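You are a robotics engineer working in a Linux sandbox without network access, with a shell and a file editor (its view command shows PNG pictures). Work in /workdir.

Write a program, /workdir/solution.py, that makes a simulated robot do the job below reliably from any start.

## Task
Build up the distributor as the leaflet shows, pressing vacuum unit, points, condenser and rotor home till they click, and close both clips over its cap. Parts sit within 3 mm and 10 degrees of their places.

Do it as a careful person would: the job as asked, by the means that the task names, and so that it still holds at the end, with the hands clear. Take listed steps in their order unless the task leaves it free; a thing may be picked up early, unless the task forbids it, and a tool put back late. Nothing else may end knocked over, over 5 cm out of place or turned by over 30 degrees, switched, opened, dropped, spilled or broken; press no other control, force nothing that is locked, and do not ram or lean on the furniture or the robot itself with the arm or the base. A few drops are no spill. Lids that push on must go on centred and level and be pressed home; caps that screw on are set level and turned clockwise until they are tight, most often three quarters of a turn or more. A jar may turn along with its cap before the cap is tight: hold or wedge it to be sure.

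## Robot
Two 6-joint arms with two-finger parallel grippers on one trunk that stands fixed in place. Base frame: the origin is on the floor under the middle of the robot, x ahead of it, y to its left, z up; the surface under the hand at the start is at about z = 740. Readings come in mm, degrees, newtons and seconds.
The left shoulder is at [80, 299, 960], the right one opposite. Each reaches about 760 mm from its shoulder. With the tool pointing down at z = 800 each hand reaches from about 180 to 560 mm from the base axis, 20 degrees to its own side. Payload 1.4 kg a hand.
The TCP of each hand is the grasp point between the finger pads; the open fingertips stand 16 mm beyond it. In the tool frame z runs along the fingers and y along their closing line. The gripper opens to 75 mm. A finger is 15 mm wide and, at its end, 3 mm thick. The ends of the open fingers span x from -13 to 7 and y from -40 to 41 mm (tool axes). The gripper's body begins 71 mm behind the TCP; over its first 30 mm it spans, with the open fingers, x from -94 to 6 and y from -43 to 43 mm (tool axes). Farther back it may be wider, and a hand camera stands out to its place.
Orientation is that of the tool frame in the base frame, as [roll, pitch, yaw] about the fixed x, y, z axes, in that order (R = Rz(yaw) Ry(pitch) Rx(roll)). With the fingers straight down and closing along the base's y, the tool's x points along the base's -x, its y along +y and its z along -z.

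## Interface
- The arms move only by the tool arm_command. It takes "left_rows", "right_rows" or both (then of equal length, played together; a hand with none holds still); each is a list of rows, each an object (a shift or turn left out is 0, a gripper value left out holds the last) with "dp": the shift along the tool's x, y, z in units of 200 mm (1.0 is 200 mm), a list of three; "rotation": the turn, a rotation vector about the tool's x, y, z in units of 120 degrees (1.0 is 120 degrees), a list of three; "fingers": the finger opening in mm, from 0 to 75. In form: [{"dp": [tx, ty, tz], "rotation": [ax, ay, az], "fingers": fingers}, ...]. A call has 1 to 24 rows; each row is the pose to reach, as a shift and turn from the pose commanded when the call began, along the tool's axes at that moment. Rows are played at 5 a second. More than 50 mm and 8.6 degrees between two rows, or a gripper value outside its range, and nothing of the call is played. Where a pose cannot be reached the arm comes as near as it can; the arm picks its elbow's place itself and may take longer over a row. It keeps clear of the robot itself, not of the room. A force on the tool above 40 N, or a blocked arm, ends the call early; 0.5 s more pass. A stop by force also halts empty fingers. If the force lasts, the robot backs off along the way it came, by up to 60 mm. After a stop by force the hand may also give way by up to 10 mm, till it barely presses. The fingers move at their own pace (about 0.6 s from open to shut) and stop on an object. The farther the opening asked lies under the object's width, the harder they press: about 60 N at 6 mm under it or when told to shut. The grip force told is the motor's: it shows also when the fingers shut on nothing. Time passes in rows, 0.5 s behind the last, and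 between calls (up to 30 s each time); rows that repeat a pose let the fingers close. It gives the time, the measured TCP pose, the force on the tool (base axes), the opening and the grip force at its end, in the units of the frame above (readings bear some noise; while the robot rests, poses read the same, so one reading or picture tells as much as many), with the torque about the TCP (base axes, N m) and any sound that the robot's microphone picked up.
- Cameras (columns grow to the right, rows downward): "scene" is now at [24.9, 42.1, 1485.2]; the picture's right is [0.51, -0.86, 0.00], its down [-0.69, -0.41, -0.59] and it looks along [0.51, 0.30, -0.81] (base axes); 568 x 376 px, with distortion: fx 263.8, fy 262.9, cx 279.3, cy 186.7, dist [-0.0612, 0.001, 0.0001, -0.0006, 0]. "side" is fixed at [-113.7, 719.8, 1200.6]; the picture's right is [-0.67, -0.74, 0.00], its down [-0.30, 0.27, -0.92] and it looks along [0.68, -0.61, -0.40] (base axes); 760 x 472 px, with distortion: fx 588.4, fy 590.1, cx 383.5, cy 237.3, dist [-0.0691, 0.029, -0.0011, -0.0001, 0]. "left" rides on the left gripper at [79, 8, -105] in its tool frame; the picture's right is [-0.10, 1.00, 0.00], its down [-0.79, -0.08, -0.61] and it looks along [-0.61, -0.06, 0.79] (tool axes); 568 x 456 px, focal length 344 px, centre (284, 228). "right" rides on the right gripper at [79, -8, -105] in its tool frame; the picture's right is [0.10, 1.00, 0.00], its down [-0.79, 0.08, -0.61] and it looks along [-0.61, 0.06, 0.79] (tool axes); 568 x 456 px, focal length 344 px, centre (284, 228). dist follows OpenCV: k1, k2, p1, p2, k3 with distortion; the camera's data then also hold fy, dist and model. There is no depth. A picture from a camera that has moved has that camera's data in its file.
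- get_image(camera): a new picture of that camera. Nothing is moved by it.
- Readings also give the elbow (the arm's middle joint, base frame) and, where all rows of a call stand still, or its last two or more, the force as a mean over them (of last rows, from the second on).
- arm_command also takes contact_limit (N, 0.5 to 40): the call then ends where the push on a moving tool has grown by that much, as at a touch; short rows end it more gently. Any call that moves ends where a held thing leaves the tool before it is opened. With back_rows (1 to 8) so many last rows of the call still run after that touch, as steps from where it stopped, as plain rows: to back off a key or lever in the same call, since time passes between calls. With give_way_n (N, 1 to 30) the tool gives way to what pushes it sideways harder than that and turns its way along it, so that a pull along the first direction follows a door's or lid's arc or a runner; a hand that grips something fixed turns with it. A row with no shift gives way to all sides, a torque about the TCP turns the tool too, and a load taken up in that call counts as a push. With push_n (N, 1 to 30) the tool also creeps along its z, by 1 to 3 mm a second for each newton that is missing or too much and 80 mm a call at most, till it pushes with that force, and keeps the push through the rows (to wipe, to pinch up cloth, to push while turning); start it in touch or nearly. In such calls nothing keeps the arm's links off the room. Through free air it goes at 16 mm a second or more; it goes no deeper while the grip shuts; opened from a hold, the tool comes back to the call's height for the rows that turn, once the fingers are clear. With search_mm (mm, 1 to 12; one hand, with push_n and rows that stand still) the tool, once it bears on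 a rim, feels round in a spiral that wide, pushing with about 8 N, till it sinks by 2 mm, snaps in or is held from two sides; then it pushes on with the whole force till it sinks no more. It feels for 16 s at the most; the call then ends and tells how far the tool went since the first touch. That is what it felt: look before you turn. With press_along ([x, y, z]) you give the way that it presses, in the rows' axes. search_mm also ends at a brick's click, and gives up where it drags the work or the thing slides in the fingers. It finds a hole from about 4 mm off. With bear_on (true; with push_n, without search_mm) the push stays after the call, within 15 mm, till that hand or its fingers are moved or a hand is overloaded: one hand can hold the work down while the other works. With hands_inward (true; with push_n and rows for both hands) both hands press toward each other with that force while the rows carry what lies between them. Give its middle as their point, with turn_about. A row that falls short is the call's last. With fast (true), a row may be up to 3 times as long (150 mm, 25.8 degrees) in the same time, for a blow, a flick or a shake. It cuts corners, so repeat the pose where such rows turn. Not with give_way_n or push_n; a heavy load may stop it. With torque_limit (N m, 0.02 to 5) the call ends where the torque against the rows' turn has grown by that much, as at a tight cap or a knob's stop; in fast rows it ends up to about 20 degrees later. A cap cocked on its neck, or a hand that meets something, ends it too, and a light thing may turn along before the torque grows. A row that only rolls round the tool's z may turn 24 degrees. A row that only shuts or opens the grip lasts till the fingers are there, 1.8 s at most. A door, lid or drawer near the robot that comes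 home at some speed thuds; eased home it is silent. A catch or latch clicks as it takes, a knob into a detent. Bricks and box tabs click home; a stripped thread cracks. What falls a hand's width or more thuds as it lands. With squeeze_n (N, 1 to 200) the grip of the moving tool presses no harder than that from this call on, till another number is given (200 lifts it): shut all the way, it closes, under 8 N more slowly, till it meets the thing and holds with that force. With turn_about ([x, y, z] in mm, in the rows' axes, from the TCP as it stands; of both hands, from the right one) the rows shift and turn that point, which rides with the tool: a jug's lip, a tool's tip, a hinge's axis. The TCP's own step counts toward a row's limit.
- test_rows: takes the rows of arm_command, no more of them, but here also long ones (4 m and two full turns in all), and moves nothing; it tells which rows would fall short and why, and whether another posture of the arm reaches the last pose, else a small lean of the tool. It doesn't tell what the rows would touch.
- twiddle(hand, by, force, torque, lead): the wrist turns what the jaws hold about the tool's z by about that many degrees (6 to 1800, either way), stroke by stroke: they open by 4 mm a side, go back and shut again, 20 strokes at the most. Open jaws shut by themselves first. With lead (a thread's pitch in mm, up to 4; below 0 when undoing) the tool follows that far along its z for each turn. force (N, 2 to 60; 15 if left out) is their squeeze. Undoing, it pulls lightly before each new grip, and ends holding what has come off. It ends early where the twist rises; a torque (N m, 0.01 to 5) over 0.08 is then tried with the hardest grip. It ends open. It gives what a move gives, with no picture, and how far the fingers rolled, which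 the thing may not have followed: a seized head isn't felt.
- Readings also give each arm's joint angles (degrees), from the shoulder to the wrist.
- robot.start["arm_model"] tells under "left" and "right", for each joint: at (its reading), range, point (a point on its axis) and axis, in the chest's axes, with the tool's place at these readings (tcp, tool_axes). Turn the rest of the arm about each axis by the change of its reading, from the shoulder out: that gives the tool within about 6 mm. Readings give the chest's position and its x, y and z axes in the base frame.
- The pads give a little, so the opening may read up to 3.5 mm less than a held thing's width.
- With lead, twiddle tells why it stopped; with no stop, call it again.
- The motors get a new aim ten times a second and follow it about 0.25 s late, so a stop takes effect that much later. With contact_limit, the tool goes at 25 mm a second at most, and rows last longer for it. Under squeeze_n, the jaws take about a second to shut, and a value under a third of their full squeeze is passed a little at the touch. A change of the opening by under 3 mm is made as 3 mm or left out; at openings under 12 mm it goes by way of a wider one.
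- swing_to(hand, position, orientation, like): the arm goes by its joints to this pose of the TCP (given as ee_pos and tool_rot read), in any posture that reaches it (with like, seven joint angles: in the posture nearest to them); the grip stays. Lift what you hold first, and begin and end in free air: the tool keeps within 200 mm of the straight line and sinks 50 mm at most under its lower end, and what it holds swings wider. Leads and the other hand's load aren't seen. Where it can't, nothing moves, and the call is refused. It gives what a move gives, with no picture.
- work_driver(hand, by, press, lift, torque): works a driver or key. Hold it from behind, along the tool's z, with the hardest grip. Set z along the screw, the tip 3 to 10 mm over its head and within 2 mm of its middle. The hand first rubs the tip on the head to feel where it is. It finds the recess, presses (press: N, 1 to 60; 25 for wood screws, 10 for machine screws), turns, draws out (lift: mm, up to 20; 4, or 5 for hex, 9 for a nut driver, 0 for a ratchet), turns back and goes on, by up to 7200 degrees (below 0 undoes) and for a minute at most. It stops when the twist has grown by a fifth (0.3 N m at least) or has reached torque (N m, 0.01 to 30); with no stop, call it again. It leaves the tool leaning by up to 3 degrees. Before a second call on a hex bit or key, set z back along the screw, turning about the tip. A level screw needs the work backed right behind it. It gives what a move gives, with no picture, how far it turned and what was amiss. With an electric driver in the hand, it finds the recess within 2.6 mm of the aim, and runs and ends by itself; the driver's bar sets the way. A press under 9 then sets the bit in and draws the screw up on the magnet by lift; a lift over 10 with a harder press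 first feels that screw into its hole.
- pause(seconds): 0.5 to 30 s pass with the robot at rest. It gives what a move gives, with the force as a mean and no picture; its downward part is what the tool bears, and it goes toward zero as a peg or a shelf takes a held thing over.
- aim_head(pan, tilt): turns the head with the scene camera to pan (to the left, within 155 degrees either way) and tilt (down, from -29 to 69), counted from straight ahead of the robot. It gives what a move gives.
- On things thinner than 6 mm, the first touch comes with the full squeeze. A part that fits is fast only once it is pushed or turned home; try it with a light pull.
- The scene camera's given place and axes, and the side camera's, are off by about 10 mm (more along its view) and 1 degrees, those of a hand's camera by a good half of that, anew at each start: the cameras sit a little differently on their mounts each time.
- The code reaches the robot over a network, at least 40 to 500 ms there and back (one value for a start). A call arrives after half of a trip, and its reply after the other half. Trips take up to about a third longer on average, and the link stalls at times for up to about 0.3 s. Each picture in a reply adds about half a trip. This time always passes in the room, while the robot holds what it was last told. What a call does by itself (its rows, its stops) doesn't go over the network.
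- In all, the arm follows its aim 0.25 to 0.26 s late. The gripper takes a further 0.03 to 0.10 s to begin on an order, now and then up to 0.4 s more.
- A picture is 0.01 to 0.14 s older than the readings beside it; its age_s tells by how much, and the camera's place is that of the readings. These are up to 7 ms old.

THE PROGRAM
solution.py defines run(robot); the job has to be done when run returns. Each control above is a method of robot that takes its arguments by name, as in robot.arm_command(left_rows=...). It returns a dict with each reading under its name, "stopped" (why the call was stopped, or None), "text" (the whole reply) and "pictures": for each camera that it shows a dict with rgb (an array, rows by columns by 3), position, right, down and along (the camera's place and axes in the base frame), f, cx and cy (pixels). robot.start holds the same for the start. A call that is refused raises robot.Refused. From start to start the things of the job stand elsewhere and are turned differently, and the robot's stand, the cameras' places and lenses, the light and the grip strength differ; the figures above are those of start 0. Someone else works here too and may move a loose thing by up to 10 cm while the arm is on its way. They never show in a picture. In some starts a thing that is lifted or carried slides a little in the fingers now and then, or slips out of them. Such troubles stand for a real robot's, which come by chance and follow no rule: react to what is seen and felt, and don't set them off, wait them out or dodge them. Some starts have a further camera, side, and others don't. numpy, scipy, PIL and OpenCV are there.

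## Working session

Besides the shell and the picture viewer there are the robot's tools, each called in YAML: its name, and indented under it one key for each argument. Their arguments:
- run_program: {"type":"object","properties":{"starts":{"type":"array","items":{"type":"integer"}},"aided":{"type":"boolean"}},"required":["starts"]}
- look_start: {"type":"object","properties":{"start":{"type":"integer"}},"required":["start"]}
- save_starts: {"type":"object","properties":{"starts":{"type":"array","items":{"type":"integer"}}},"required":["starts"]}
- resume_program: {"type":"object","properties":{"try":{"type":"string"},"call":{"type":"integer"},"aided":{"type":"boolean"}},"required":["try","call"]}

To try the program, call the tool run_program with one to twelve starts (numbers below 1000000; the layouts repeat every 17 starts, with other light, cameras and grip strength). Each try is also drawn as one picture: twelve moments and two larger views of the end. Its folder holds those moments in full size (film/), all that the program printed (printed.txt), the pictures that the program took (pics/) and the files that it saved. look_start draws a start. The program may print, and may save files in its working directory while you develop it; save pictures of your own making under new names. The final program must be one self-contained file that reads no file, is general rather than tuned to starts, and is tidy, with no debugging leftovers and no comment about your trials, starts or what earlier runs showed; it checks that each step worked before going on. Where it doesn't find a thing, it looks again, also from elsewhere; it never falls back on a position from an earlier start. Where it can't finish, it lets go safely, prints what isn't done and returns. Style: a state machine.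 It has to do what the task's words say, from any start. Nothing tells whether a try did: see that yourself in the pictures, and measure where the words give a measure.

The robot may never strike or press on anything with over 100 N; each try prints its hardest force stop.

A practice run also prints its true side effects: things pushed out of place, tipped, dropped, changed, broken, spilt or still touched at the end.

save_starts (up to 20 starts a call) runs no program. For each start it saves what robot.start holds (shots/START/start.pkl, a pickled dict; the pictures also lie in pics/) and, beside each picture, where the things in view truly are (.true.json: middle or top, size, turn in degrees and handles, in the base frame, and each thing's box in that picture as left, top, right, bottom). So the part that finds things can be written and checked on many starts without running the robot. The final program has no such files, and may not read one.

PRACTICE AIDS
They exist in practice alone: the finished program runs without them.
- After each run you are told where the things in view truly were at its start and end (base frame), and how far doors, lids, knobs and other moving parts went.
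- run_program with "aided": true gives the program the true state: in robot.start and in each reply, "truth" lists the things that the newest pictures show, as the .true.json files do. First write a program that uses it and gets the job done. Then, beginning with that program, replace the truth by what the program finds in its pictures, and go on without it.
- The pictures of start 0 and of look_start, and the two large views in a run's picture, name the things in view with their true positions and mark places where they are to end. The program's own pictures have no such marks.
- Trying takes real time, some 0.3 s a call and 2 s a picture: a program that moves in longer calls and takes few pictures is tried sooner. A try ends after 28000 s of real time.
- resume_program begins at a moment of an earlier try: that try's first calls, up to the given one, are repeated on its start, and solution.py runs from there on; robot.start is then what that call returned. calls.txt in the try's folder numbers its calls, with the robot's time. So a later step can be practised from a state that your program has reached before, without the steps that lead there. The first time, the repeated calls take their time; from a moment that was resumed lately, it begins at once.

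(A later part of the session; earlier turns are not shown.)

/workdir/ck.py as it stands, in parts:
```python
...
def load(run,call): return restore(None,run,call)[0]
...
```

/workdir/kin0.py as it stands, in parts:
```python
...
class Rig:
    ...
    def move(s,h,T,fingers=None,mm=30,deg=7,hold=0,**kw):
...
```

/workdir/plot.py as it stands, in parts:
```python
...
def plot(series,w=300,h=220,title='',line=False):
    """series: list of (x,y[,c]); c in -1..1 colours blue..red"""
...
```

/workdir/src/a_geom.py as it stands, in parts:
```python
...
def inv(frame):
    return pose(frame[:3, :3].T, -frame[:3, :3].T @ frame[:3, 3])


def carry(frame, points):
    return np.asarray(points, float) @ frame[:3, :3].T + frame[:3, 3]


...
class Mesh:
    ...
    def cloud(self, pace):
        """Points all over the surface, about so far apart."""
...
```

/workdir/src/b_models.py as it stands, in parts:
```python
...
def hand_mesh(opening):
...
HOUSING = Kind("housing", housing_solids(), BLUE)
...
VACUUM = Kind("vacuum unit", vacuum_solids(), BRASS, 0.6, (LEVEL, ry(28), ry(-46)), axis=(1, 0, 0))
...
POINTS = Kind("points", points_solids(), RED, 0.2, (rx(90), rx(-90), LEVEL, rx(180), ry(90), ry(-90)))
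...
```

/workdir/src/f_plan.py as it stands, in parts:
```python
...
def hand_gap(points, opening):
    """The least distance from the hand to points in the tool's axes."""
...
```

```bash
cd /workdir && cat src/z_dev.py mk.sh build.sh lg.sh ed.py g1.py ck.py sim.py maps.py; ls; ls runs | tail -30
```

```text
# ---------------------------------------------------------------- development only
import pickle, sys, os, time, collections
np.set_printoptions(precision=2, suppress=True, linewidth=200)
LOG = open('log.txt', 'w', buffering=1)
DEV = dict(calls=0, pics=0, truth={}, t=0.0)
def note(*a): print(f"[{DEV['calls']} t{DEV['t']:.0f} p{DEV['pics']}]", *[np.round(x, 2) if isinstance(x, (float, np.ndarray)) else x for x in a], file=LOG)
class Tap:
    def __init__(s, robot): s.r = robot; s.start = robot.start; s.Refused = robot.Refused; s.f = open('tape.pkl', 'wb'); pickle.dump(('start', {}, dict(robot.start)), s.f)
    def __getattr__(s, name):
        def f(**k):
            r = getattr(s.r, name)(**k); DEV['calls'] += 1; DEV['t'] = r.get('t', DEV['t']); DEV['pics'] += name == 'get_image'
            pickle.dump((name, k, {a: b for a, b in r.items() if a != 'pictures' or name == 'get_image'}), s.f); s.f.flush()
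            if 'truth' in r: DEV['truth'] = r['truth']
            if name == 'get_image': DEV['rgb'] = r['pictures'][k['camera']]['rgb']
            if name != 'get_image':
                extra = [l for l in r['text'].split('\n') if not l.startswith(('left', 'right', 't:', 'chest', 'head'))]
                if r['stopped'] or r.get('heard') or 'out of reach' in r['text']: note('TEXT', r['stopped'], r.get('heard'), [l for l in extra if 'reach' in l], [l for l in r['text'].split('\n') if 'out of reach' in l])
            return r
        return f
_pinit = Picture.__init__
def pinit(s, d): _pinit(s, d); s.raw = d['rgb']; s.no = DEV['pics']; s.call = DEV['calls']
Picture.__init__ = pinit
os.makedirs('fits', exist_ok=True); FITS = open('fits.pkl', 'wb')
def shot(fit, label, size=220):
    pic = fit.picture; u = pic.project(carry(fit.frame, fit.mesh.points)); c = (u.min(0) + u.max(0)) / 2; h = (u.max(0) - u.min(0)).max() / 2 * 1.3 + 8; z = size / (2 * h)
    M = np.array([[-z, 0, size / 2 + z * c[0]], [0, -z, size / 2 + z * c[1]]]); im = cv2.warpAffine(np.ascontiguousarray(pic.raw[:, :, ::-1]), M, (size, size), flags=cv2.INTER_CUBIC)
    for p in fit.outline().pixels[::1 if z > 1.5 else 2]: cv2.circle(im, tuple(np.round((M @ [*p, 1]) * 8).astype(int)), 3, (0, 0, 255), -1, cv2.LINE_AA, 3)
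    for k, t in enumerate((f'p{pic.no} {label}', f'{fit.support:.2f} {fit.colour:.2f} {fit.shown:.2f}')):
        cv2.putText(im, t, (2, 12 + 13 * k), 0, .42, (0, 0, 0), 3); cv2.putText(im, t, (2, 12 + 13 * k), 0, .42, (0, 255, 255), 1)
    nm = lambda m: next((k.name for k in KINDS.values() if k.mesh is m), None) or float(m.points[1, 1] * 2 - 4)
    pickle.dump(dict(pic=pic.no, call=pic.call, kind=nm(fit.mesh), frame=fit.frame, others=[(nm(m), f) for m, f in fit.others], label=label, support=fit.support, colour=fit.colour, shown=fit.shown), FITS); FITS.flush()
    DEV['n'] = DEV.get('n', 0) + 1; cv2.imwrite(f"fits/{DEV['n']:03d}_p{pic.no:03d}_{label.replace(' ', '_')}.png", im)
_record = World.record
def record(s, view, thing, fit):
    before = step_between(inv(view.camera) @ thing.frame, fit.frame); _record(s, view, thing, fit); shot(fit, thing.kind.name[:6])
    note('  saw', view.arm.name[0], thing.kind.name, f'{fit.support:.2f} {fit.colour:.2f} {fit.shown:.2f}', 'at', thing.middle, 'miss', before, 'noise', view.noise, view.arm.slack[0])
World.record = record

def noted(s, view, fit):
    shot(fit, 'held'); L = view.arm.load; F = view.arm.mount @ fit.frame
    note('  held', L.kind.name, f'{fit.support:.2f} {fit.colour:.2f} {fit.shown:.2f}', 'vs prior', step_between(np.eye(4), F @ inv(L.prior)), 'open', view.arm.opening)
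World.noted = noted
def truth_of(kind):
    KN = {WEIGHT: 'advance weight', PLATE: 'breaker plate', POINTS: 'breaker points', CONDENSER: 'condenser', CAP: 'distributor cap', SHAFT: 'distributor shaft', ROTOR: 'rotor', VACUUM: 'vacuum unit', CLIP: 'spring clip'}
    T = DEV['truth']; T = T.get('things', []) if isinstance(T, dict) else T
    return [(t['centre'], t.get('yaw'), t.get('tilt')) for t in T if KN[kind] in t['name']]
def miss_of(s): a = s.move.arm; return s.base_frame(s.seat)[:3, :3].T @ (a.tool @ a.load.frame - s.goal)[:3, 3]
_sight = Job.sight
def sight(s):
    _sight(s); a = s.move.arm
    note('  SIGHT miss', miss_of(s), 'rot', step_between(s.goal, a.tool @ a.load.frame)[3:].round(1), 'F', a.force, 'truth', truth_of(s.seat.kind))
Job.sight = sight
_bear = Arm.bear
def bear(s, joints, forces, point):
    try: _bear(s, joints, forces, point)
    finally: note('  push', round(norm(forces[0])), 'miss', (s.tool - s.tool_at(joints) @ s.tweak)[:3, 3].round(1), 'F', s.force, 'clicks', s.link.clicks)
Arm.bear = bear
_wiggle = Job.wiggle
def wiggle(s, *a):
    b = miss_of(s); _wiggle(s, *a); note('  wiggle', b.round(1), '->', miss_of(s).round(1), 'F', s.move.arm.force)
Job.wiggle = wiggle
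_glide = Arm.glide
def glide(s, goal, *a, **k):
    _glide(s, goal, *a, **k); note('    glide', (s.tool - goal)[:3, 3].round(1), 'lag', (s.aim - s.joints - s.burden()).round(1))
Arm.glide = glide
KINDS = {k.name: k for k in globals().values() if isinstance(k, Kind)}
def freeze(o, memo):
    import copy
    if id(o) in memo: return memo[id(o)]
    if isinstance(o, Kind): return ('@kind', o.name)
    if isinstance(o, (Tap, Picture, Mesh)): return None
    if isinstance(o, np.ndarray): return None if o.dtype == np.uint8 and o.size > 50000 else o
    if isinstance(o, collections.Counter): return ('@counter', dict(o))
    if isinstance(o, list): r = memo[id(o)] = []; r += [freeze(x, memo) for x in o]; return r
    if isinstance(o, tuple): return tuple(freeze(x, memo) for x in o)
    if isinstance(o, dict): return ('@dict', [(freeze(k, memo), freeze(v, memo)) for k, v in o.items()])
    if globals().get(type(o).__name__) is type(o):
        r = memo[id(o)] = {'@class': type(o).__name__}; r.update({k: freeze(v, memo) for k, v in vars(o).items() if k not in ('readings', 'robot')}); return r
    return o
def thaw(o, memo):
    if id(o) in memo: return memo[id(o)]
    if isinstance(o, list): r = memo[id(o)] = []; r += [thaw(x, memo) for x in o]; return r
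    if isinstance(o, tuple):
        if len(o) == 2 and isinstance(o[0], str) and o[0].startswith('@'):
            return KINDS[o[1]] if o[0] == '@kind' else collections.Counter(o[1]) if o[0] == '@counter' else {thaw(k, memo): thaw(v, memo) for k, v in o[1]}
        return tuple(thaw(x, memo) for x in o)
    if isinstance(o, dict):
        r = memo[id(o)] = object.__new__(globals()[o['@class']]); vars(r).update({k: thaw(v, memo) for k, v in o.items() if k != '@class'}); return r
    return o
os.makedirs('ck', exist_ok=True)
def checkpoint(job, state):
    rd = {k: v for k, v in job.link.readings.items() if k != 'pictures'}
    pickle.dump((freeze(job, {}), state.__name__, {k: DEV[k] for k in ('calls', 'pics')}, rd), open(f"ck/{DEV['calls']}.pkl", 'wb'))
def restore(robot, run, call):
    import glob
    frozen, name, dev, rd = pickle.load(open((glob.glob(f'/workdir/runs/{run}/ck/{call}.pkl') or glob.glob(f'/workdir/runs/{run}*/ck/{call}.pkl'))[0], 'rb')); DEV.update(dev)
    job = thaw(frozen, {}); job.link.robot = robot; job.link.readings = rd
    for k, v in vars(Job(type('R', (), dict(start=rd)))).items(): vars(job).setdefault(k, v)
    for a in job.arms:
        for k, v in vars(Arm(job.link, a.name)).items(): vars(a).setdefault(k, v)
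    if job.move: vars(job.move).setdefault('part', job.part); vars(job.move.grasp).setdefault('shifted', False); vars(job.move).setdefault('shoved', False)
    return job, getattr(job, {'approach': 'choose', 'close_clips': 'choose'}.get(name, name))
def describe(job, state):
    m = job.move; txt = ''
    if state.__name__ in ('approach', 'line_up', 'set_down') and m:
        tl = lambda F: round(angle_between((F @ m.grasp.tool)[:3, 2], -UP) * -np.sign((F @ m.grasp.tool)[2, 0]))
        txt = f"{job.part.kind.name} {m.arm.name} tilt {tl(job.part.frame)}/{tl(m.goal)} w{m.grasp.width} cost {m.cost:.1f} final {m.final} firm {m.grasp.firm} shoved {m.shoved} from {job.part.middle} to {m.goal[:3, 3]}"
    note('STATE', state.__name__, txt)

def gallery(job, n=5):
    """extra close views of the assembly"""
    used = []
    def worth(arm, joints):
        cam = arm.tool_at(joints) @ arm.mount; d = unit(cam[:3, 3] - point)
        return min([angle_between(d, u) for u in used] + [50]) / 8
    for k in range(n):
        point = carry(job.housing.frame, (-25 if job.step == 1 else 0, 0, 65 if job.step < 3 else 90))
        v = job.look_at(point, 175 if k % 2 == 0 else 210, None, worth) or job.look_at(point, 240, None, worth)
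        if v:
            used.append(unit(v.camera[:3, 3] - point))
            for t in [job.housing] + job.seated: job.world.track(v, t)

_track = World.track
def track(s, view, thing):
    ok = _track(s, view, thing)
    if not ok:
        fit = s.fit(view, thing)
        if fit and fit.slide().shown >= 0.12: fit.settle(); note('  NOT SEEN', thing.kind.name, f'{fit.support:.2f} {fit.colour:.2f} {fit.shown:.2f}'); shot(fit, 'not')
    return ok
World.track = track
#!/bin/bash
# usage: mk.sh UNTIL_STEP [RUN CALL]
cd /workdir; cat > exp/cur.py <<Q
def run(robot):
    import traceback
    tap = Tap(robot); t = time.process_time(); RES = "$2"
    if RES: job, state = restore(tap, RES, "$3")
    else: job = Job(tap); state = job.start
    try:
        while state and job.step < $1:
            describe(job, state); checkpoint(job, state); was = state.__name__
            try: state = state()
            except Setback as setback:
                note('SETBACK', was, setback); state = job.after(setback)
                if "$STOP": break
            if was == 'check' and "$GALLERY": gallery(job)
        if state: checkpoint(job, state); note('END', state.__name__)
    except Exception: note(traceback.format_exc()); print(traceback.format_exc()[-300:])
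    print('step', job.step, 'calls', DEV['calls'], 'pics', DEV['pics'], 'cpu', round(time.process_time() - t))
Q
./build.sh src/z_dev.py exp/cur.py
#!/bin/bash
# usage: build.sh [extra files]
cd /workdir; python3 - "$@" <<'P'
import sys,glob
fs=sorted(glob.glob('src/[a-h]_*.py'))+sys.argv[1:]
open('solution.py','w').write('\n\n'.join(open(f).read().strip('\n')+'\n' for f in fs))
P
python3 -m py_compile solution.py
#!/bin/bash
# lg.sh RUN [pattern to drop]
grep -v "${2:-saw . housing}" /workdir/runs/$1*/log.txt | sed -e 's/  */ /g' -e 's/\[ /[/g' -e 's/ noise.*//' -e 's/ t[0-9]* p/ p/' | cut -c1-190
def sub(f,a,b):
    f='/workdir/src/'+f; s=open(f).read(); assert s.count(a)==1,(f,a,s.count(a)); open(f,'w').write(s.replace(a,b))
def between(f,a,b,new):
    f='/workdir/src/'+f; s=open(f).read(); assert s.count(a)==1,(a,s.count(a)); i=s.index(a); j=s.index(b,i+1) if b else len(s); open(f,'w').write(s[:i]+new+s[j:])
# g1.py RUN kind [from to] [size] [outline]: large crops of the recorded fits
import sys,pickle,glob
from ck import *
os.chdir('/workdir')
from viz import tile
def fits(run):
    f=open(glob.glob(f'/workdir/runs/{run}*/fits.pkl')[0],'rb'); out=[]
    while True:
        try: out.append(pickle.load(f))
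        except EOFError: return out
def pics(run):
    T=tape(run); ims=[r['pictures'][k['camera']] for n,k,r in T if n=='get_image']
    F=fits(run); first=None
    import re
    L=open(glob.glob(f'/workdir/runs/{run}*/log.txt')[0]).readline(); first=int(re.search(r' p(\d+)\]',L).group(1))
    return {first+1+i:p for i,p in enumerate(ims)}
def mesh_of(n): return KINDS[n].mesh if isinstance(n,str) else hand_mesh(n)
def big(d,P,size=400,margin=1.5,outline=True):
    pic=Picture(P[d['pic']]); m=mesh_of(d['kind']); u=pic.project(carry(d['frame'],m.points)); c=(u.min(0)+u.max(0))/2; h=(u.max(0)-u.min(0)).max()/2*margin+4; z=size/(2*h)
    M=np.array([[-z,0,size/2+z*c[0]],[0,-z,size/2+z*c[1]]]); im=cv2.warpAffine(np.ascontiguousarray(pic.raw[:,:,::-1]),M,(size,size),flags=cv2.INTER_CUBIC)
    if outline:
        for p in Outline(pic,m,d['frame'],[(mesh_of(n),f) for n,f in d['others']],2).pixels: cv2.circle(im,tuple(np.round((M@[*p,1])*8).astype(int)),6,(0,255,0),-1,cv2.LINE_AA,3)
    cv2.putText(im,f"p{d['pic']}",(2,14),0,.5,(0,0,0),3); cv2.putText(im,f"p{d['pic']}",(2,14),0,.5,(0,255,255),1)
    return im
if __name__=='__main__':
    run,kind=sys.argv[1:3]; nos=eval(sys.argv[3]); size=int(sys.argv[4]); ol=int(sys.argv[5]); P=pics(run)
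    ds={d['pic']:d for d in fits(run) if d['kind']==kind and d['pic'] in nos}
    cv2.imwrite('v/a.png',tile([big(d,P,size,float(sys.argv[6]) if len(sys.argv)>6 else 1.5,ol) for d in ds.values()],max(1,1500//size)))
def readings(run):
    import re
    first=int(re.search(r' p(\d+)\]',open(glob.glob(f'/workdir/runs/{run}*/log.txt')[0]).readline()).group(1)); out={}
    for n,k,r in tape(run):
        if n=='get_image': first+=1; out[first]=(last,k['camera'])
        elif 'left_tool_rot' in r: last=r
    return out
"""load a checkpoint offline: from ck import *; job=load(RUN,CALL)"""
import os,sys,glob
os.makedirs('/tmp/off',exist_ok=True); _cwd=os.getcwd(); os.chdir('/tmp/off')
for _f in sorted(glob.glob('/workdir/src/[a-h]_*.py'))+['/workdir/src/z_dev.py']: exec(compile(open(_f).read(),_f,'exec'),globals())
LOG=sys.stdout
def load(run,call): return restore(None,run,call)[0]
def tape(run):
    f=open(glob.glob(f'/workdir/runs/{run}*/tape.pkl')[0],'rb'); out=[]
    while True:
        try: out.append(pickle.load(f))
        except EOFError: return out
from maps import *
def finished(job):
    w=job.world
    for t in job.loose: w.things.remove(t)
    for i,seat in enumerate(SEATS):
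        if i!=4: t=Thing(seat.kind,job.base_frame(seat)@seat.frames[0]); w.things.append(t); job.seated.append(t)
    job.step=len(SEATS)
def clips(job):
    out=[]
    for side in (1,-1):
        try: a,rot=job.plan_clip(side)
        except Setback: out.append('clip NONE'); continue
        z=-rot[:,2]; way=job.clip_way(side,rot); J=a.joints_for(way[-1]); st=a.strain(-25*side*job.housing.frame[:3,1],carry(way[-1],FINGERTIP),J)
        sw=heading(z)-90; ln=angle_between(z,UP); roll=heading((inv(pose(rz(sw)@rx(-ln)))[:3,:3]@rot@DOWN)[:,0])
        out.append(f'clip{a.name[0].upper()} sw{sw:.0f} ln{ln:.0f} roll{roll:.0f} ramp{math.degrees(math.asin((FINGER_FACES@rot[2]).max())):.0f} strain{np.abs(st).max():.0f} room{joint_room(J+st):.0f}')
    return out
if __name__=='__main__':
  only=sys.argv[1]=='clips'
  for s in map(int,sys.argv[1+only:]):
    job=survey_of(s); w=job.world; out=[]; T=time.time()
    if only: finished(job)
    while True:
        try: st=job.choose().__name__
        except Setback as e: out.append(f'FAIL {e}'); break
        if st=='close_clip': out+=clips(job) if only else []; break
        if st!='approach': out.append(st); break
        m=job.move; part=m.part
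        tl=lambda F:f"{angle_between((F@m.grasp.tool)[:3,2],-UP)*np.sign((F@m.grasp.tool)[2,0]*-1):.0f}"
        room=things_gap(job.others(part),part.frame@m.grasp.tool,m.grasp.opening)
        out.append(f"{part.kind.name[:4]}:{m.arm.name[0].upper()}{tl(part.frame)}/{tl(m.goal)}"+('' if m.grasp in GRASPS[part.kind] else '*')+(f'r{room:.0f}' if room<6 else '')+(f'({m.cost:.0f})' if m.final else f'SHOVE{(inv(job.housing.frame)@m.goal-inv(job.housing.frame)@part.frame)[:2,3].round()}' if m.shoved else '>')+('' if raised(m.arm,job.grasp_pose(0),HOVER) is not None else 'NOHOVER'))
        w.things.remove(part); part=Thing(part.kind,m.goal if m.final else part.kind.lying_near(m.goal)); w.things.append(part)
        if m.final:
            job.step+=1; job.tries=0
            if job.step!=5: job.seated.append(part)
        if job.tries>7: out.append('LOOP'); break
    print(s,f'{time.time()-T:.0f}s',' '.join(out),flush=True)
from ck import *
import json
os.chdir('/workdir')
KN={'advance weight':WEIGHT,'breaker plate':PLATE,'breaker points':POINTS,'condenser':CONDENSER,'distributor cap':CAP,'distributor shaft':SHAFT,'rotor':ROTOR,'vacuum unit':VACUUM}
def layout(s):
    th={}
    for f in glob.glob(f'shots/{s}/pics/*.true.json'):
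        for t in json.load(open(f))['things']: th[t['name'],tuple(t['centre'])]=t
    return list(th.values())
def survey_of(s):
    d=glob.glob(f'runs/03[56]_start{s}')[0]; call=os.listdir(d+'/ck'); call=max(int(c[:-4]) for c in call)
    return load(d[5:],call)
if __name__=='__main__':
  for s in range(17):
    job=survey_of(s); L=layout(s)
    l=[np.array(t['pivot']) for t in L if t['name']=='left spring clip'][0]; r=[np.array(t['pivot']) for t in L if t['name']=='right spring clip'][0]
    H=pose(rz(heading(l-r)-90),(*((l+r)/2)[:2],TABLE)); A=H@inv(job.housing.frame); out=[]
    for t in job.world.things:
        loc=carry(inv(job.housing.frame),t.middle)
        if t.kind in KN.values():
            c=[x for x in L if KN.get(x['name']) is t.kind]
            e=min([norm((carry(A,t.middle)-x['centre'])[:2]) for x in c],default=-1)
            out.append(f"{t.kind.name[:4]}({loc[0]:.0f},{loc[1]:.0f}){e:.0f}")
        elif t.kind is BLOCK: out.append(f"blk({loc[0]:.0f},{loc[1]:.0f})")
        elif t.kind is LEAFLET:
            loc=inv(job.housing.frame)@t.frame; lf=[x for x in L if 'leaflet' in x['name']]
            out.append(f"leaf({loc[0,3]:.0f},{loc[1,3]:.0f},{heading(loc[:,0]):.0f})"+''.join(f"[{carry(inv(H),x['centre'])[:2].round()}]" for x in lf[:1]))
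    print(s,'H err',(job.housing.frame-H)[:2,3].round(),round(heading(A[:,0]),1),' '.join(out))
__pycache__
ba.py
ba0.pkl
ba1.pkl
build.sh
ck.py
crops.py
dev.py
ed.py
exp
fing.pkl
fm.py
g1.py
house.pkl
house2.pkl
kfit.py
kin0.py
lag.py
lg.sh
maps.py
mdl.py
mk.sh
mont.py
parts0.pkl
parts1.pkl
pics
plot.py
runs
sfm.py
shade.py
shots
sim.py
solution.py
src
src_bak1
start0
t1.py
t10.py
t11.py
t12.py
t13.py
t14.py
t15.py
t16.py
t17.py
t18.py
t19.py
t2.py
t20.py
t21.py
t22.py
t23.py
t24.py
t25.py
t3.py
t4.py
t5.py
t6.py
t7.py
t8.py
t9.py
tab.py
v
viz.py
029_start4
030_start4
031_start4
032_start4
033_start4
034_start4
035_start0
035_start1
035_start2
035_start3
035_start5
035_start6
035_start7
035_start8
036_start10
036_start11
036_start12
036_start13
036_start14
036_start15
036_start16
036_start4
036_start9
037_start0
037_start1
037_start10
037_start2
037_start4
037_start6
038_start0
```

```bash
cd /workdir && grep -n "STATE\|SETBACK\|TEXT" runs/037_start10/log.txt | sed -e 's/  */ /g' -e 's/\[ /[/g' | cut -c1-200 | grep -v "STATE \(grip\|convey\|insert\|press\|release\|check\|choose\|bed_in\|recover\)" | head -120
```

```text
1:[0 t0 p0] STATE start 
22:[25 t65 p10] STATE approach vacuum unit left tilt 24/24 w45.6 cost 1.6 final True firm True shoved False from [329.99 194.79 763.05] to [473.98 74.9 794.11]
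35:[39 t92 p13] STATE line_up vacuum unit left tilt 25/25 w45.6 cost 2.4 final True firm True shoved False from [331.91 195.96 762.87] to [473.98 74.9 794.11]
61:[58 t140 p16] TEXT stopped in row 9 (left hand): the arm was blocked (hand on something outside); the commanded pose is now the measured one None [] []
63:[59 t143 p16] TEXT stopped in row 13 (left hand): the arm was blocked; the commanded pose is now the measured one None [] []
65:[59 t143 p16] STATE shift_grip 
67:[61 t146 p16] TEXT None snap [] []
73:[65 t155 p17] TEXT None pop [] []
77:[67 t158 p17] TEXT None snap [] []
81:[70 t163 p18] STATE approach plate left tilt -10/-10 w23.2 cost 0.8 final True firm True shoved False from [545.21 443.02 748.99] to [504.86 74.96 814. ]
94:[87 t192 p21] STATE line_up plate left tilt -10/-10 w23.2 cost 0.1 final True firm True shoved False from [543.24 442.5 748.68] to [504.86 74.97 814. ]
124:[106 t230 p26] STATE approach points left tilt 27/-39 w28 cost 3.1 final False firm True shoved False from [564.52 326.46 746.99] to [385.77 197.69 743.74]
137:[120 t255 p29] STATE set_down points left tilt 27/-39 w28 cost 2.1 final False firm True shoved False from [560.43 327.35 746.8 ] to [385.77 197.69 743.74]
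143:[127 t272 p30] STATE approach points left tilt 9/9 w28 cost 0.7 final True firm True shoved False from [384.04 194.7 748.5 ] to [503.94 100.55 817.11]
155:[139 t291 p33] STATE line_up points left tilt 7/7 w28 cost 0.5 final True firm True shoved False from [388.08 198.17 748.48] to [503.95 100.55 817.11]
182:[157 t334 p36] TEXT None snap [] []
189:[162 t342 p37] STATE approach condenser left tilt 18/19 w24 cost 1.8 final True firm True shoved False from [517.98 256.52 748.45] to [504.81 49.69 818.47]
192:[166 t350 p38] STATE approach condenser left tilt 18/19 w24 cost 1.8 final True firm True shoved False from [510.67 257.41 748.45] to [504.78 49.7 818.45]
205:[179 t370 p41] STATE line_up condenser left tilt 18/19 w24 cost 1.5 final True firm True shoved False from [511.12 256.93 748.46] to [504.77 49.69 818.44]
231:[196 t409 p44] TEXT None snap [] []
238:[201 t417 p45] STATE approach shaft right tilt -5/-5 w11.6 cost 4.6 final False firm True shoved False from [449.7 -134.94 762.66] to [313.63 -42.41 743.09]
251:[217 t452 p48] STATE set_down shaft right tilt 4/4 w11.6 cost 4.5 final False firm True shoved False from [447.48 -135.42 762.85] to [313.63 -42.41 743.09]
257:[223 t466 p49] STATE approach shaft left tilt 45/-20 w11.6 cost 3.9 final True firm True shoved False from [334.93 -5.52 762.55] to [504.73 75.1 779.3 ]
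260:[229 t483 p50] STATE approach shaft left tilt 16/-50 w11.6 cost 5.0 final True firm True shoved False from [340.51 -15.22 762.87] to [504.73 75.1 779.3 ]
273:[242 t506 p53] STATE line_up shaft left tilt 16/-51 w11.6 cost 4.4 final True firm True shoved False from [339.77 -16.29 763.74] to [504.73 75.1 779.3 ]
303:[262 t549 p59] STATE approach shaft left tilt 18/20 w11.6 cost 2.3 final True firm True shoved False from [505.81 75.93 826.96] to [504.71 75.12 773.6 ]
317:[273 t569 p62] STATE line_up shaft left tilt 18/20 w11.6 cost 1.7 final True firm True shoved False from [505.56 75.89 827.14] to [504.71 75.13 773.6 ]
350:[293 t617 p66] STATE approach weight left tilt 0/-1 w15.3 cost 4.5 final True firm True shoved False from [508.46 189.63 744.29] to [505.34 74.94 846.21]
361:[305 t640 p69] STATE set_down weight left tilt 2/2 w15.3 cost 1.6 final False firm True shoved False from [506.51 189.45 744.25] to [350.68 9.36 740.38]
367:[312 t661 p70] STATE approach weight left tilt 0/1 w15.3 cost 1.4 final True firm True shoved False from [359.93 -5.41 744.3 ] to [505.34 74.94 846.21]
377:[323 t685 p73] STATE line_up weight left tilt 1/2 w15.3 cost 1.9 final True firm True shoved False from [361.18 -5.02 744.4 ] to [505.33 74.94 846.21]
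426:[351 t745 p78] STATE approach weight right tilt -10/-10 w46 cost 9.0 final False firm False shoved False from [405.35 84.03 744.3 ] to [321.14 55.42 740.64]
431:[358 t765 p80] SETBACK grip the weight is not between the fingers
435:[360 t770 p80] STATE approach weight right tilt -10/-10 w46 cost 9.9 final False firm False shoved False from [402.53 87.89 744.3 ] to [321.08 55.34 740.64]
440:[364 t778 p82] SETBACK grip the weight is not between the fingers
444:[366 t782 p82] STATE approach weight right tilt -30/-30 w46 cost 9.7 final False firm False shoved False from [401.34 88.69 744.3 ] to [328.23 60.66 740.64]
458:[379 t812 p85] STATE set_down weight right tilt -29/-29 w46 cost 4.3 final False firm False shoved False from [404.49 84.61 744.43] to [328.67 60.83 740.66]
459:[379 t812 p85] SETBACK set_down the right arm finds no route
462:[380 t814 p85] STATE set_down weight right tilt -29/-29 w46 cost 4.3 final False firm False shoved False from [404.49 84.61 744.43] to [328.67 60.83 740.66]
463:[380 t814 p85] SETBACK set_down the right arm finds no route
466:[381 t816 p85] STATE set_down weight right tilt -29/-29 w46 cost 4.3 final False firm False shoved False from [404.49 84.61 744.43] to [328.67 60.83 740.66]
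467:[381 t816 p85] SETBACK set_down the right arm finds no route
470:[382 t818 p85] STATE set_down weight right tilt -29/-29 w46 cost 4.3 final False firm False shoved False from [404.49 84.61 744.43] to [328.67 60.83 740.66]
471:[382 t818 p85] SETBACK set_down the right arm finds no route
474:[383 t820 p85] STATE set_down weight right tilt -29/-29 w46 cost 4.3 final False firm False shoved False from [404.49 84.61 744.43] to [328.67 60.83 740.66]
475:[383 t820 p85] SETBACK set_down the right arm finds no route
478:[384 t822 p85] STATE set_down weight right tilt -29/-29 w46 cost 4.3 final False firm False shoved False from [404.49 84.61 744.43] to [328.67 60.83 740.66]
479:[384 t822 p85] SETBACK set_down the right arm finds no route
482:[385 t825 p85] STATE set_down weight right tilt -29/-29 w46 cost 4.3 final False firm False shoved False from [404.49 84.61 744.43] to [328.67 60.83 740.66]
483:[385 t825 p85] SETBACK set_down the right arm finds no route
486:[386 t827 p85] STATE set_down weight right tilt -29/-29 w46 cost 4.3 final False firm False shoved False from [404.49 84.61 744.43] to [328.67 60.83 740.66]
487:[386 t827 p85] SETBACK set_down the right arm finds no route
490:[387 t829 p85] STATE set_down weight right tilt -29/-29 w46 cost 4.3 final False firm False shoved False from [404.49 84.61 744.43] to [328.67 60.83 740.66]
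491:[387 t829 p85] SETBACK set_down the right arm finds no route
494:[388 t831 p85] STATE set_down weight right tilt -29/-29 w46 cost 4.3 final False firm False shoved False from [404.49 84.61 744.43] to [328.67 60.83 740.66]
500:[396 t854 p86] STATE approach weight left tilt 20/20 w15.3 cost 2.9 final True firm True shoved False from [334.71 44.48 744.3 ] to [505.23 74.95 846.12]
513:[411 t892 p89] STATE line_up weight left tilt 28/28 w15.3 cost 1.1 final True firm True shoved False from [336.31 40.79 744.36] to [505.23 74.95 846.12]
548:[430 t935 p93] STATE approach rotor left tilt 0/-1 w24 cost 1.6 final True firm True shoved False from [331.03 128.68 748.96] to [505.24 75.37 858.69]
558:[441 t958 p96] STATE line_up rotor left tilt 1/1 w24 cost 1.5 final True firm True shoved False from [330.69 126.07 748.97] to [505.24 75.38 858.69]
587:[458 t1071 p99] TEXT None snap [] []
594:[463 t1080 p100] STATE approach cap right tilt 20/20 w17.2 cost 2.5 final False firm True shoved False from [595.05 -256.8 789.8 ] to [335.15 -55.52 740.31]
597:[468 t1097 p101] STATE approach cap right tilt 20/20 w17.2 cost 2.4 final False firm True shoved False from [590.45 -263.98 789.67] to [335.15 -55.52 740.32]
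607:[478 t1117 p104] STATE set_down cap right tilt 20/20 w17.2 cost 2.0 final False firm True shoved False from [593.2 -264.8 789.4] to [335.15 -55.52 740.31]
613:[484 t1132 p105] STATE approach cap left tilt -10/-10 w17.2 cost 1.4 final True firm True shoved False from [335.15 -55.52 789.85] to [504.9 74.99 818. ]
626:[501 t1168 p108] STATE line_up cap left tilt -10/-10 w17.2 cost 1.4 final True firm True shoved False from [334.92 -55.63 790.56] to [504.9 74.99 818. ]
793:[635 t1452 p128] SETBACK check the cap does not sit right
796:[636 t1454 p128] STATE approach cap left tilt 20/20 w17.2 cost 1.9 final True firm True shoved False from [503.36 75.45 872.22] to [504.9 75. 818. ]
807:[647 t1474 p131] STATE line_up cap left tilt 21/20 w17.2 cost 1.7 final True firm True shoved False from [503.33 75.55 872.36] to [504.9 75. 818. ]
953:[776 t1758 p147] SETBACK insert the cap does not go in
957:[778 t1764 p147] STATE set_down cap left tilt 30/30 w17.2 cost 2.2 final False firm True shoved False from [503.33 75.55 872.36] to [335.15 -55.52 740.34]
963:[784 t1780 p148] STATE approach cap left tilt -10/-10 w17.2 cost 1.4 final True firm True shoved False from [335.15 -55.52 789.85] to [504.9 75. 818. ]
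976:[797 t1806 p151] STATE line_up cap left tilt -11/-11 w17.2 cost 1.2 final True firm True shoved False from [336.9 -56.58 790.59] to [504.9 75.01 817.99]
1139:[928 t2101 p167] SETBACK insert the cap does not go in
1143:[930 t2105 p167] STATE set_down cap left tilt -12/-12 w17.2 cost 1.6 final False firm True shoved False from [337. -56.51 790.32] to [333.93 219.47 741.13]
1149:[937 t2122 p168] STATE approach cap left tilt -10/-10 w17.2 cost 1.4 final True firm True shoved False from [333.93 219.47 789.85] to [504.9 75.01 817.99]
1152:[939 t2126 p169] STATE approach cap left tilt -10/-10 w17.2 cost 1.4 final True firm True shoved False from [332.77 220.67 789.88] to [504.9 75.01 817.99]
1164:[951 t2150 p172] STATE line_up cap left tilt -10/-10 w17.2 cost 1.2 final True firm True shoved False from [332.6 220.52 790.03] to [504.88 75.02 817.99]
1195:[971 t2193 p177] STATE close_clip 
1200:[980 t2224 p178] TEXT None click [] []
1204:[981 t2229 p178] STATE close_clip 
1213:[994 t2273 p179] SETBACK close_clip a clip does not click
1217:[995 t2279 p179] STATE close_clip 
1226:[1005 t2313 p180] SETBACK close_clip a clip does not click
1230:[1006 t2318 p180] STATE close_clip 
1237:[1015 t2348 p181] TEXT None click [] []
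1241:[1016 t2354 p181] STATE finish 
```

```bash
cd /workdir && for s in 1 6 2; do echo == $s; grep -n "STATE\|SETBACK\|TEXT" runs/037_start$s/log.txt | sed -e 's/  */ /g' -e 's/\[ /[/g' | cut -c1-200 | grep -v "STATE \(grip\|convey\|insert\|press\|release\|check\|choose\|bed_in\|recover\)" | head -70; done
```

```text
== 1
1:[0 t0 p0] STATE start 
24:[28 t74 p11] STATE approach vacuum unit left tilt 14/18 w45.6 cost 1.9 final True firm True shoved False from [323.2 318. 760.37] to [487.9 176.67 794.04]
34:[40 t102 p14] STATE line_up vacuum unit left tilt 18/18 w45.6 cost 1.1 final True firm True shoved False from [328.32 317.89 762.7 ] to [487.9 176.67 794.04]
56:[55 t141 p17] TEXT stopped in row 10 (left hand): the arm was blocked; the commanded pose is now the measured one snap [] []
63:[60 t148 p18] STATE approach plate left tilt 30/30 w23.2 cost 3.6 final True firm True shoved False from [623.87 207.9 748.95] to [518.73 176.72 813.99]
77:[76 t178 p21] STATE line_up plate left tilt 30/30 w23.2 cost 0.8 final True firm True shoved False from [624.55 209. 748.82] to [518.72 176.73 814. ]
111:[98 t222 p27] STATE approach points left tilt 45/-21 w28 cost 5.2 final False firm True shoved False from [432.33 167.32 747. ] to [350.31 199.43 743.1 ]
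116:[102 t235 p28] TEXT stopped in row 15 (left hand): the force on the tool passed its limit at 43 N (the readings are from after the stop); the commanded pose is now the measured one None [] []
117:[102 t235 p28] SETBACK grip the left arm was stopped: stopped in row 15 (left hand): the force on the tool passed its limit at 43 N (the readings are from after the stop); the commanded pose is no
119:[104 t239 p28] TEXT stopped in row 12 (left hand): the force on the tool passed its limit at 44 N (the readings are from after the stop); the commanded pose is now the measured one None [] []
120:[104 t239 p28] SETBACK recover the left arm was stopped: stopped in row 12 (left hand): the force on the tool passed its limit at 44 N (the readings are from after the stop); the commanded pose is
123:[105 t240 p28] STATE approach points right tilt 45/-21 w28 cost 5.9 final False firm True shoved False from [432.04 167.31 746.97] to [347.25 -0.57 742.97]
137:[123 t296 p31] SETBACK grip the points is not seen in the fingers
140:[125 t300 p31] STATE seek 
149:[131 t316 p33] STATE approach points right tilt 45/-21 w28 cost 8.0 final False firm True shoved False from [432.26 168.48 747. ] to [347.25 -0.57 742.98]
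156:[137 t339 p35] SETBACK grip the points is not between the fingers
160:[139 t343 p35] STATE approach points left tilt 45/-21 w28 cost 9.1 final False firm True shoved False from [432.47 167.52 747.01] to [350.31 199.43 743.1 ]
165:[144 t366 p36] TEXT stopped in row 15 (left hand): the force on the tool passed its limit at 46 N (the readings are from after the stop); the commanded pose is now the measured one None [] []
166:[144 t366 p36] SETBACK grip the left arm was stopped: stopped in row 15 (left hand): the force on the tool passed its limit at 46 N (the readings are from after the stop); the commanded pose is no
170:[146 t371 p36] STATE approach points right tilt 45/-21 w28 cost 9.8 final False firm True shoved False from [431.82 167.31 746.95] to [347.25 -0.57 742.99]
184:[163 t426 p39] SETBACK grip the points is not seen in the fingers
187:[165 t429 p39] STATE seek 
193:[169 t441 p40] STATE approach points left tilt 45/-21 w28 cost 11.2 final False firm True shoved False from [432.67 166.87 747. ] to [350.31 199.43 743.11]
205:[185 t506 p42] SETBACK grip the fingers did not close on the points as they should
209:[187 t511 p42] STATE approach points left tilt 37/-36 w28 cost 11.4 final False firm False shoved False from [431.3 166.39 746.97] to [350.31 199.43 743.11]
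210:[188 t520 p42] TEXT None pop [] []
217:[192 t527 p44] SETBACK grip the points is not between the fingers
221:[194 t530 p44] STATE approach points right tilt 37/-36 w28 cost 11.9 final False firm False shoved False from [432.18 167.17 747.1 ] to [345.98 -1.84 743. ]
236:[209 t569 p47] STATE set_down points right tilt 39/-28 w28 cost 1.1 final False firm False shoved False from [436.36 167.27 747.03] to [347.25 -0.57 743. ]
242:[216 t589 p48] STATE approach points left tilt 0/-5 w28 cost 0.0 final True firm True shoved False from [348.98 -3.57 748.5 ] to [520.04 201.79 814.93]
243:[222 t605 p49] SETBACK approach the points is no longer where it was
246:[223 t609 p49] STATE seek 
251:[225 t613 p50] STATE approach points left tilt 0/-5 w28 cost 2.0 final True firm True shoved False from [350.96 -5.9 748.5 ] to [520.03 201.81 814.92]
252:[228 t621 p51] SETBACK approach the points is no longer where it was
255:[229 t625 p51] STATE seek 
259:[231 t629 p52] STATE give_up 
== 6
1:[0 t0 p0] STATE start 
51:[74 t180 p30] STATE approach vacuum unit left tilt 31/30 w45.6 cost 2.5 final True firm True shoved False from [491.02 356.03 762.17] to [481.33 232.74 794.03]
65:[88 t208 p33] STATE line_up vacuum unit left tilt 29/29 w45.6 cost 1.7 final True firm True shoved False from [491.64 355.93 762.04] to [481.33 232.75 794.03]
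66:[88 t208 p33] SETBACK line_up the left arm finds no route
69:[89 t210 p33] STATE set_down vacuum unit left tilt 29/29 w45.6 cost 3.1 final False firm True shoved False from [491.64 355.93 762.04] to [370.65 403.24 763.17]
75:[95 t222 p34] STATE approach vacuum unit left tilt 24/24 w45.6 cost 3.5 final True firm True shoved False from [339.45 400.66 762.62] to [481.33 232.75 794.03]
88:[108 t243 p37] STATE line_up vacuum unit left tilt 24/24 w45.6 cost 1.1 final True firm True shoved False from [338.92 400.84 763.43] to [481.33 232.75 794.03]
112:[125 t285 p40] TEXT None snap [] []
119:[130 t293 p41] STATE approach plate left tilt 0/0 w23.2 cost 0.0 final True firm True shoved False from [348.29 257.19 748.94] to [512.14 233.19 814. ]
133:[144 t318 p44] STATE line_up plate left tilt -1/-2 w23.2 cost 0.0 final True firm True shoved False from [347.87 257.2 749.09] to [512.14 233.19 814. ]
165:[165 t360 p49] STATE approach points left tilt 45/-21 w28 cost 5.1 final False firm True shoved False from [433.27 287.89 747. ] to [341.22 172.69 742.9 ]
179:[180 t389 p52] STATE set_down points left tilt 48/-18 w28 cost 0.4 final False firm True shoved False from [432.89 288.05 747.04] to [341.22 172.69 742.9 ]
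185:[187 t407 p53] STATE approach points left tilt 0/1 w28 cost 0.0 final True firm True shoved False from [342.95 175.69 748.5 ] to [512.26 259.33 819.1 ]
197:[200 t432 p56] STATE line_up points left tilt -4/-4 w28 cost 0.7 final True firm True shoved False from [341.32 174.43 748.58] to [512.25 259.33 819.1 ]
226:[218 t481 p59] STATE shift_grip 
240:[230 t514 p60] TEXT None snap [] []
247:[235 t522 p61] STATE approach condenser left tilt 0/0 w24 cost 0.2 final True firm True shoved False from [405.05 352.21 748.45] to [512.78 207.99 818.24]
258:[246 t541 p64] STATE line_up condenser left tilt 0/0 w24 cost 0.2 final True firm True shoved False from [405.72 351.9 748.49] to [512.79 207.99 818.24]
285:[263 t581 p67] TEXT None snap [] []
292:[268 t588 p68] STATE approach shaft left tilt -5/-6 w11.6 cost 5.5 final False firm True shoved False from [393.43 93.44 763.64] to [386.53 314.16 743.01]
== 2
1:[0 t0 p0] STATE start 
26:[33 t90 p13] STATE approach vacuum unit right tilt 25/24 w45.6 cost 1.7 final True firm True shoved False from [328.91 41.73 762.94] to [429.28 -71.61 794.06]
36:[46 t125 p16] STATE line_up vacuum unit right tilt 23/24 w45.6 cost 1.4 final True firm True shoved False from [330.79 41.95 763.79] to [429.28 -71.62 794.06]
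60:[63 t171 p19] TEXT None snap [] []
67:[68 t179 p20] STATE approach plate left tilt 20/20 w23.2 cost 1.6 final True firm True shoved False from [388.66 176.66 748.91] to [460.11 -71.35 814. ]
79:[83 t212 p23] STATE line_up plate left tilt 20/20 w23.2 cost 1.0 final True firm True shoved False from [389.44 174.2 749. ] to [460.11 -71.35 814. ]
104:[99 t253 p27] SETBACK bed_in the left arm cannot reach a pose
108:[101 t258 p27] STATE set_down plate left tilt 16/16 w23.2 cost 0.3 final False firm True shoved False from [390.86 174.69 748.98] to [292.33 24.33 740.52]
114:[108 t276 p28] STATE approach plate right tilt 0/0 w23.2 cost 0.0 final True firm True shoved False from [289.02 22.08 749. ] to [460.12 -71.35 814. ]
125:[122 t308 p31] STATE line_up plate right tilt -1/-1 w23.2 cost 0.0 final True firm True shoved False from [287.41 26.96 749.43] to [460.11 -71.34 814. ]
158:[143 t351 p37] STATE approach points left tilt 45/-21 w28 cost 3.2 final False firm True shoved False from [561.57 -19.39 747. ] to [311.28 -4.4 743.27]
172:[158 t384 p40] STATE set_down points left tilt 47/-19 w28 cost 0.8 final False firm True shoved False from [562.3 -18.22 746.71] to [314.27 -6.12 743.28]
178:[164 t400 p41] STATE approach points right tilt 9/10 w28 cost 0.4 final True firm True shoved False from [314.27 -2.67 748.5 ] to [459.75 -46.92 818.67]
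191:[180 t434 p44] STATE line_up points right tilt 9/9 w28 cost 0.1 final True firm True shoved False from [316.4 -7.92 748.59] to [459.75 -46.92 818.67]
216:[195 t473 p47] TEXT None snap [] []
223:[200 t480 p48] STATE approach condenser left tilt 27/26 w24 cost 3.3 final True firm True shoved False from [535.7 69.92 748.45] to [461.05 -97.84 817.91]
237:[216 t514 p51] STATE line_up condenser left tilt 26/26 w24 cost 1.9 final True firm True shoved False from [535.89 70.02 748.44] to [461.06 -97.84 817.92]
263:[232 t553 p54] TEXT None snap [] []
270:[237 t561 p55] STATE approach shaft right tilt -25/40 w11.6 cost 7.5 final True firm True shoved False from [359.75 -274.96 762.97] to [460.06 -71.27 779.3 ]
280:[250 t592 p58] STATE line_up shaft right tilt -25/40 w11.6 cost 6.0 final True firm True shoved False from [359.66 -274.99 760.84] to [460.06 -71.27 779.3 ]
313:[270 t642 p63] STATE approach shaft right tilt 9/10 w11.6 cost 0.2 final True firm True shoved False from [460.69 -71.41 827.54] to [460.05 -71.26 773.6 ]
324:[279 t662 p66] STATE line_up shaft right tilt 8/10 w11.6 cost 0.1 final True firm True shoved False from [460.51 -71.26 827.13] to [460.05 -71.26 773.6 ]
355:[300 t728 p70] STATE approach weight right tilt 0/1 w15.3 cost 2.0 final True firm True shoved False from [475.51 -223.45 744.3 ] to [460.09 -72.15 845.74]
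368:[314 t763 p73] STATE line_up weight right tilt -1/-1 w15.3 cost 1.8 final True firm True shoved False from [475.08 -223.55 744.27] to [460.09 -72.14 845.74]
404:[333 t804 p77] STATE approach weight left tilt -10/-10 w15.3 cost 7.8 final False firm False shoved False from [374.75 -75.9 744.3 ] to [274.64 -18.87 740.51]
405:[338 t827 p78] SETBACK approach the weight is no longer where it was
408:[339 t830 p78] STATE seek 
413:[343 t843 p79] STATE approach weight left tilt -10/-10 w15.3 cost 9.2 final False firm False shoved False from [374.96 -75.51 744.3 ] to [305.54 37.56 740.56]
426:[358 t890 p82] STATE set_down weight left tilt -13/-13 w15.3 cost 1.7 final False firm False shoved False from [373.31 -75.54 744.31] to [314.32 39.76 740.56]
432:[365 t917 p83] STATE approach weight right tilt 10/10 w15.3 cost 1.2 final True firm True shoved False from [314.02 22.33 744.3 ] to [460.23 -71.57 845.79]
435:[369 t930 p84] STATE approach weight right tilt 10/10 w15.3 cost 1.2 final True firm True shoved False from [312.88 31.17 744.35] to [460.23 -71.57 845.79]
446:[381 t954 p86] TEXT stopped in row 5 (right hand): the held thing left the tool; the commanded pose is now the measured one None [] []
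447:[381 t954 p86] SETBACK grip the right arm was stopped: stopped in row 5 (right hand): the held thing left the tool; the commanded pose is now the measured one
451:[384 t960 p86] STATE seek 
456:[387 t965 p87] STATE approach weight right tilt 10/10 w15.3 cost 2.3 final True firm True shoved False from [308.38 25.41 744.31] to [460.23 -71.53 845.8 ]
467:[398 t988 p90] STATE line_up weight right tilt 10/9 w15.3 cost 1.3 final True firm True shoved False from [308.49 26.59 744.45] to [460.22 -71.53 845.79]
505:[416 t1066 p95] STATE approach rotor right tilt 0/0 w24 cost 0.0 final True firm True shoved False from [314.19 -115.81 748.95] to [460.22 -71.57 858.18]
516:[427 t1091 p98] STATE line_up rotor right tilt 6/6 w24 cost 0.0 final True firm True shoved False from [314.23 -115.11 749.03] to [460.21 -71.56 858.16]
547:[445 t1143 p101] TEXT None snap [] []
554:[450 t1152 p102] STATE approach cap right tilt 0/0 w17.2 cost 0.3 final True firm True shoved False from [401.66 -397.07 789.67] to [460.14 -71.36 818. ]
566:[463 t1179 p105] STATE line_up cap right tilt 0/0 w17.2 cost 0.3 final True firm True shoved False from [401.8 -397.43 789.43] to [460.15 -71.36 818. ]
598:[483 t1224 p110] STATE close_clip 
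603:[494 t1262 p111] TEXT None click [] []
607:[495 t1267 p111] STATE close_clip 
613:[507 t1307 p112] TEXT None click [] []
617:[508 t1312 p112] STATE finish 
```

```bash
cd /workdir && sed -n 111,135p runs/037_start1/log.txt | sed -e 's/  */ /g' | cut -c1-220; ls runs/037_start1/ck | sort -n | tr '\n' ' '; ls runs/037_start1; cat > t26.py <<'E'
from ck import *
os.chdir('/workdir')
import matplotlib; matplotlib.use('Agg'); import matplotlib.pyplot as plt
job=load('037_start1',102)
a=job.arms[0]; T=a.tool; print(T.round(2), a.opening, a.force)
G=job.part.frame@job.move.grasp.tool; print(G.round(2))
fig,ax=plt.subplots(1,3,figsize=(18,7))
for t in job.world.things:
    if t.kind in (VACUUM,HOUSING,POINTS):
        P=carry(inv(T)@t.frame,t.kind.cloud); print(t.kind.name,hand_gap(P,a.opening))
        for x,(i,j) in zip(ax,((0,2),(1,2),(0,1))): x.plot(P[:,i],P[:,j],'.',ms=1)
H=hand_mesh(a.opening).cloud(3)
for x,(i,j) in zip(ax,((0,2),(1,2),(0,1))): x.plot(H[:,i],H[:,j],'k.',ms=1); x.set_aspect('equal'); x.grid()
plt.tight_layout(); plt.savefig('v/a.png',dpi=80)
E
python3 t26.py
```

```text
[98 t222 p27] STATE approach points left tilt 45/-21 w28 cost 5.2 final False firm True shoved False from [432.33 167.32 747. ] to [350.31 199.43 743.1 ]
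[101 t229 p28] saw l housing 0.48 0.67 0.69 at [518.68 176.74 782. ] miss [ 1.45 1.84 -1.33 0.13 0.11 0.25] noise [-0.68 0.4 -0.57 -0.06 -0.19 -0.03] -0.1
[101 t229 p28] saw l plate 0.55 0.56 0.16 at [514.53 177.02 822.92] miss [-0.04 -0.03 -2.89 -0.05 0.45 -0.05] noise [-0.64 0.48 -0.7 -0.09 -0.18 -0.05] -0.1
[101 t229 p28] saw l points 0.46 0.40 1.00 at [432.04 167.31 746.97] miss [-0. 0.13 0. -0.08 0. -0. ] noise [-0.64 0.49 -0.68 -0.08 -0.18 -0.05] -0.1
[101 t229 p28] STATE grip 
[102 t235 p28] TEXT stopped in row 15 (left hand): the force on the tool passed its limit at 43 N (the readings are from after the stop); the commanded pose is now the measured one None [] []
[102 t235 p28] SETBACK grip the left arm was stopped: stopped in row 15 (left hand): the force on the tool passed its limit at 43 N (the readings are from after the stop); the commanded pose is now the measured one
[102 t235 p28] STATE recover 
[104 t239 p28] TEXT stopped in row 12 (left hand): the force on the tool passed its limit at 44 N (the readings are from after the stop); the commanded pose is now the measured one None [] []
[104 t239 p28] SETBACK recover the left arm was stopped: stopped in row 12 (left hand): the force on the tool passed its limit at 44 N (the readings are from after the stop); the commanded pose is now the measured one
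[104 t239 p28] STATE recover 
[105 t240 p28] STATE choose 
[105 t240 p28] STATE approach points right tilt 45/-21 w28 cost 5.9 final False firm True shoved False from [432.04 167.31 746.97] to [347.25 -0.57 742.97]
[112 t261 p29] saw r housing 0.57 0.73 0.64 at [518.68 176.74 782. ] miss [-0.32 -0.92 0.7 -0.04 0.29 -0.1 ] noise [ 0.13 -0.16 0.1 -0.02 0.05 0.02] 0.1
[112 t261 p29] saw r plate 0.64 0.68 0.20 at [514.63 176.95 822.74] miss [-0.03 -0.15 -0.61 0.14 0.11 0.04] noise [ 0.14 -0.13 0.09 -0.03 0.05 0.01] 0.1
[112 t261 p29] saw r points 0.44 0.38 1.00 at [432.61 167.2 747.03] miss [ 0. -0.19 0. -0.11 0. 0.02] noise [ 0.14 -0.14 0.09 -0.03 0.05 0.01] 0.1
[112 t261 p29] STATE grip 
[113 t267 p29] glide [ 3.4 12.3 4.3] lag [-0.3 0.5 1.3 2. 1.3 0.1]
[114 t267 p30] saw r points 0.44 0.24 1.00 at [432.52 167.21 747.05] miss [-0.59 0.21 0.5 0. 0.11 0.07] noise [ 0.15 0.09 0.1 -0.02 0.03 0.01] 0.1
[115 t271 p30] glide [ 6.8 12.6 10.4] lag [-0.4 1.1 1.4 3.6 0.8 0.2]
[116 t276 p30] glide [ 6.5 12.5 14.4] lag [-0.6 1.6 1.5 2.5 -1.1 0.6]
[117 t280 p30] glide [ 6.5 12.4 14.2] lag [-0.7 2.4 1. 3.1 -1.6 1. ]
[118 t285 p30] glide [ 6.5 12.6 14.4] lag [-0.7 1.7 1.4 3.1 -1.5 0.7]
[119 t290 p30] glide [ 6.7 12.6 14.4] lag [-0.7 1.8 0.8 3.3 -1.6 1. ]
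[121 t294 p30] glide [ -0.7 -10.2 -11.4] lag [-0. -1.8 -0.2 -1. -0.6 2.3]
0.pkl 28.pkl 32.pkl 40.pkl 44.pkl 50.pkl 55.pkl 59.pkl 60.pkl 65.pkl 76.pkl 80.pkl 89.pkl 91.pkl 95.pkl 98.pkl 101.pkl 102.pkl 104.pkl 105.pkl 112.pkl 123.pkl 125.pkl 131.pkl 135.pkl 137.pkl 139.pkl 143.pkl 144.pkl 146.pkl 152.pkl 163.pkl 165.pkl 169.pkl 172.pkl 185.pkl 187.pkl 190.pkl 192.pkl 194.pkl 198.pkl 209.pkl 216.pkl 222.pkl 223.pkl 225.pkl 228.pkl 229.pkl 231.pkl calls.txt
ck
film
film.png
fits
fits.pkl
log.txt
pics
printed.txt
solution.py
tape.pklTraceback (most recent call last):
  File "/workdir/t26.py", line 3, in <module>
    import matplotlib; matplotlib.use('Agg'); import matplotlib.pyplot as plt
    ^^^^^^^^^^^^^^^^^
ModuleNotFoundError: No module named 'matplotlib'
```

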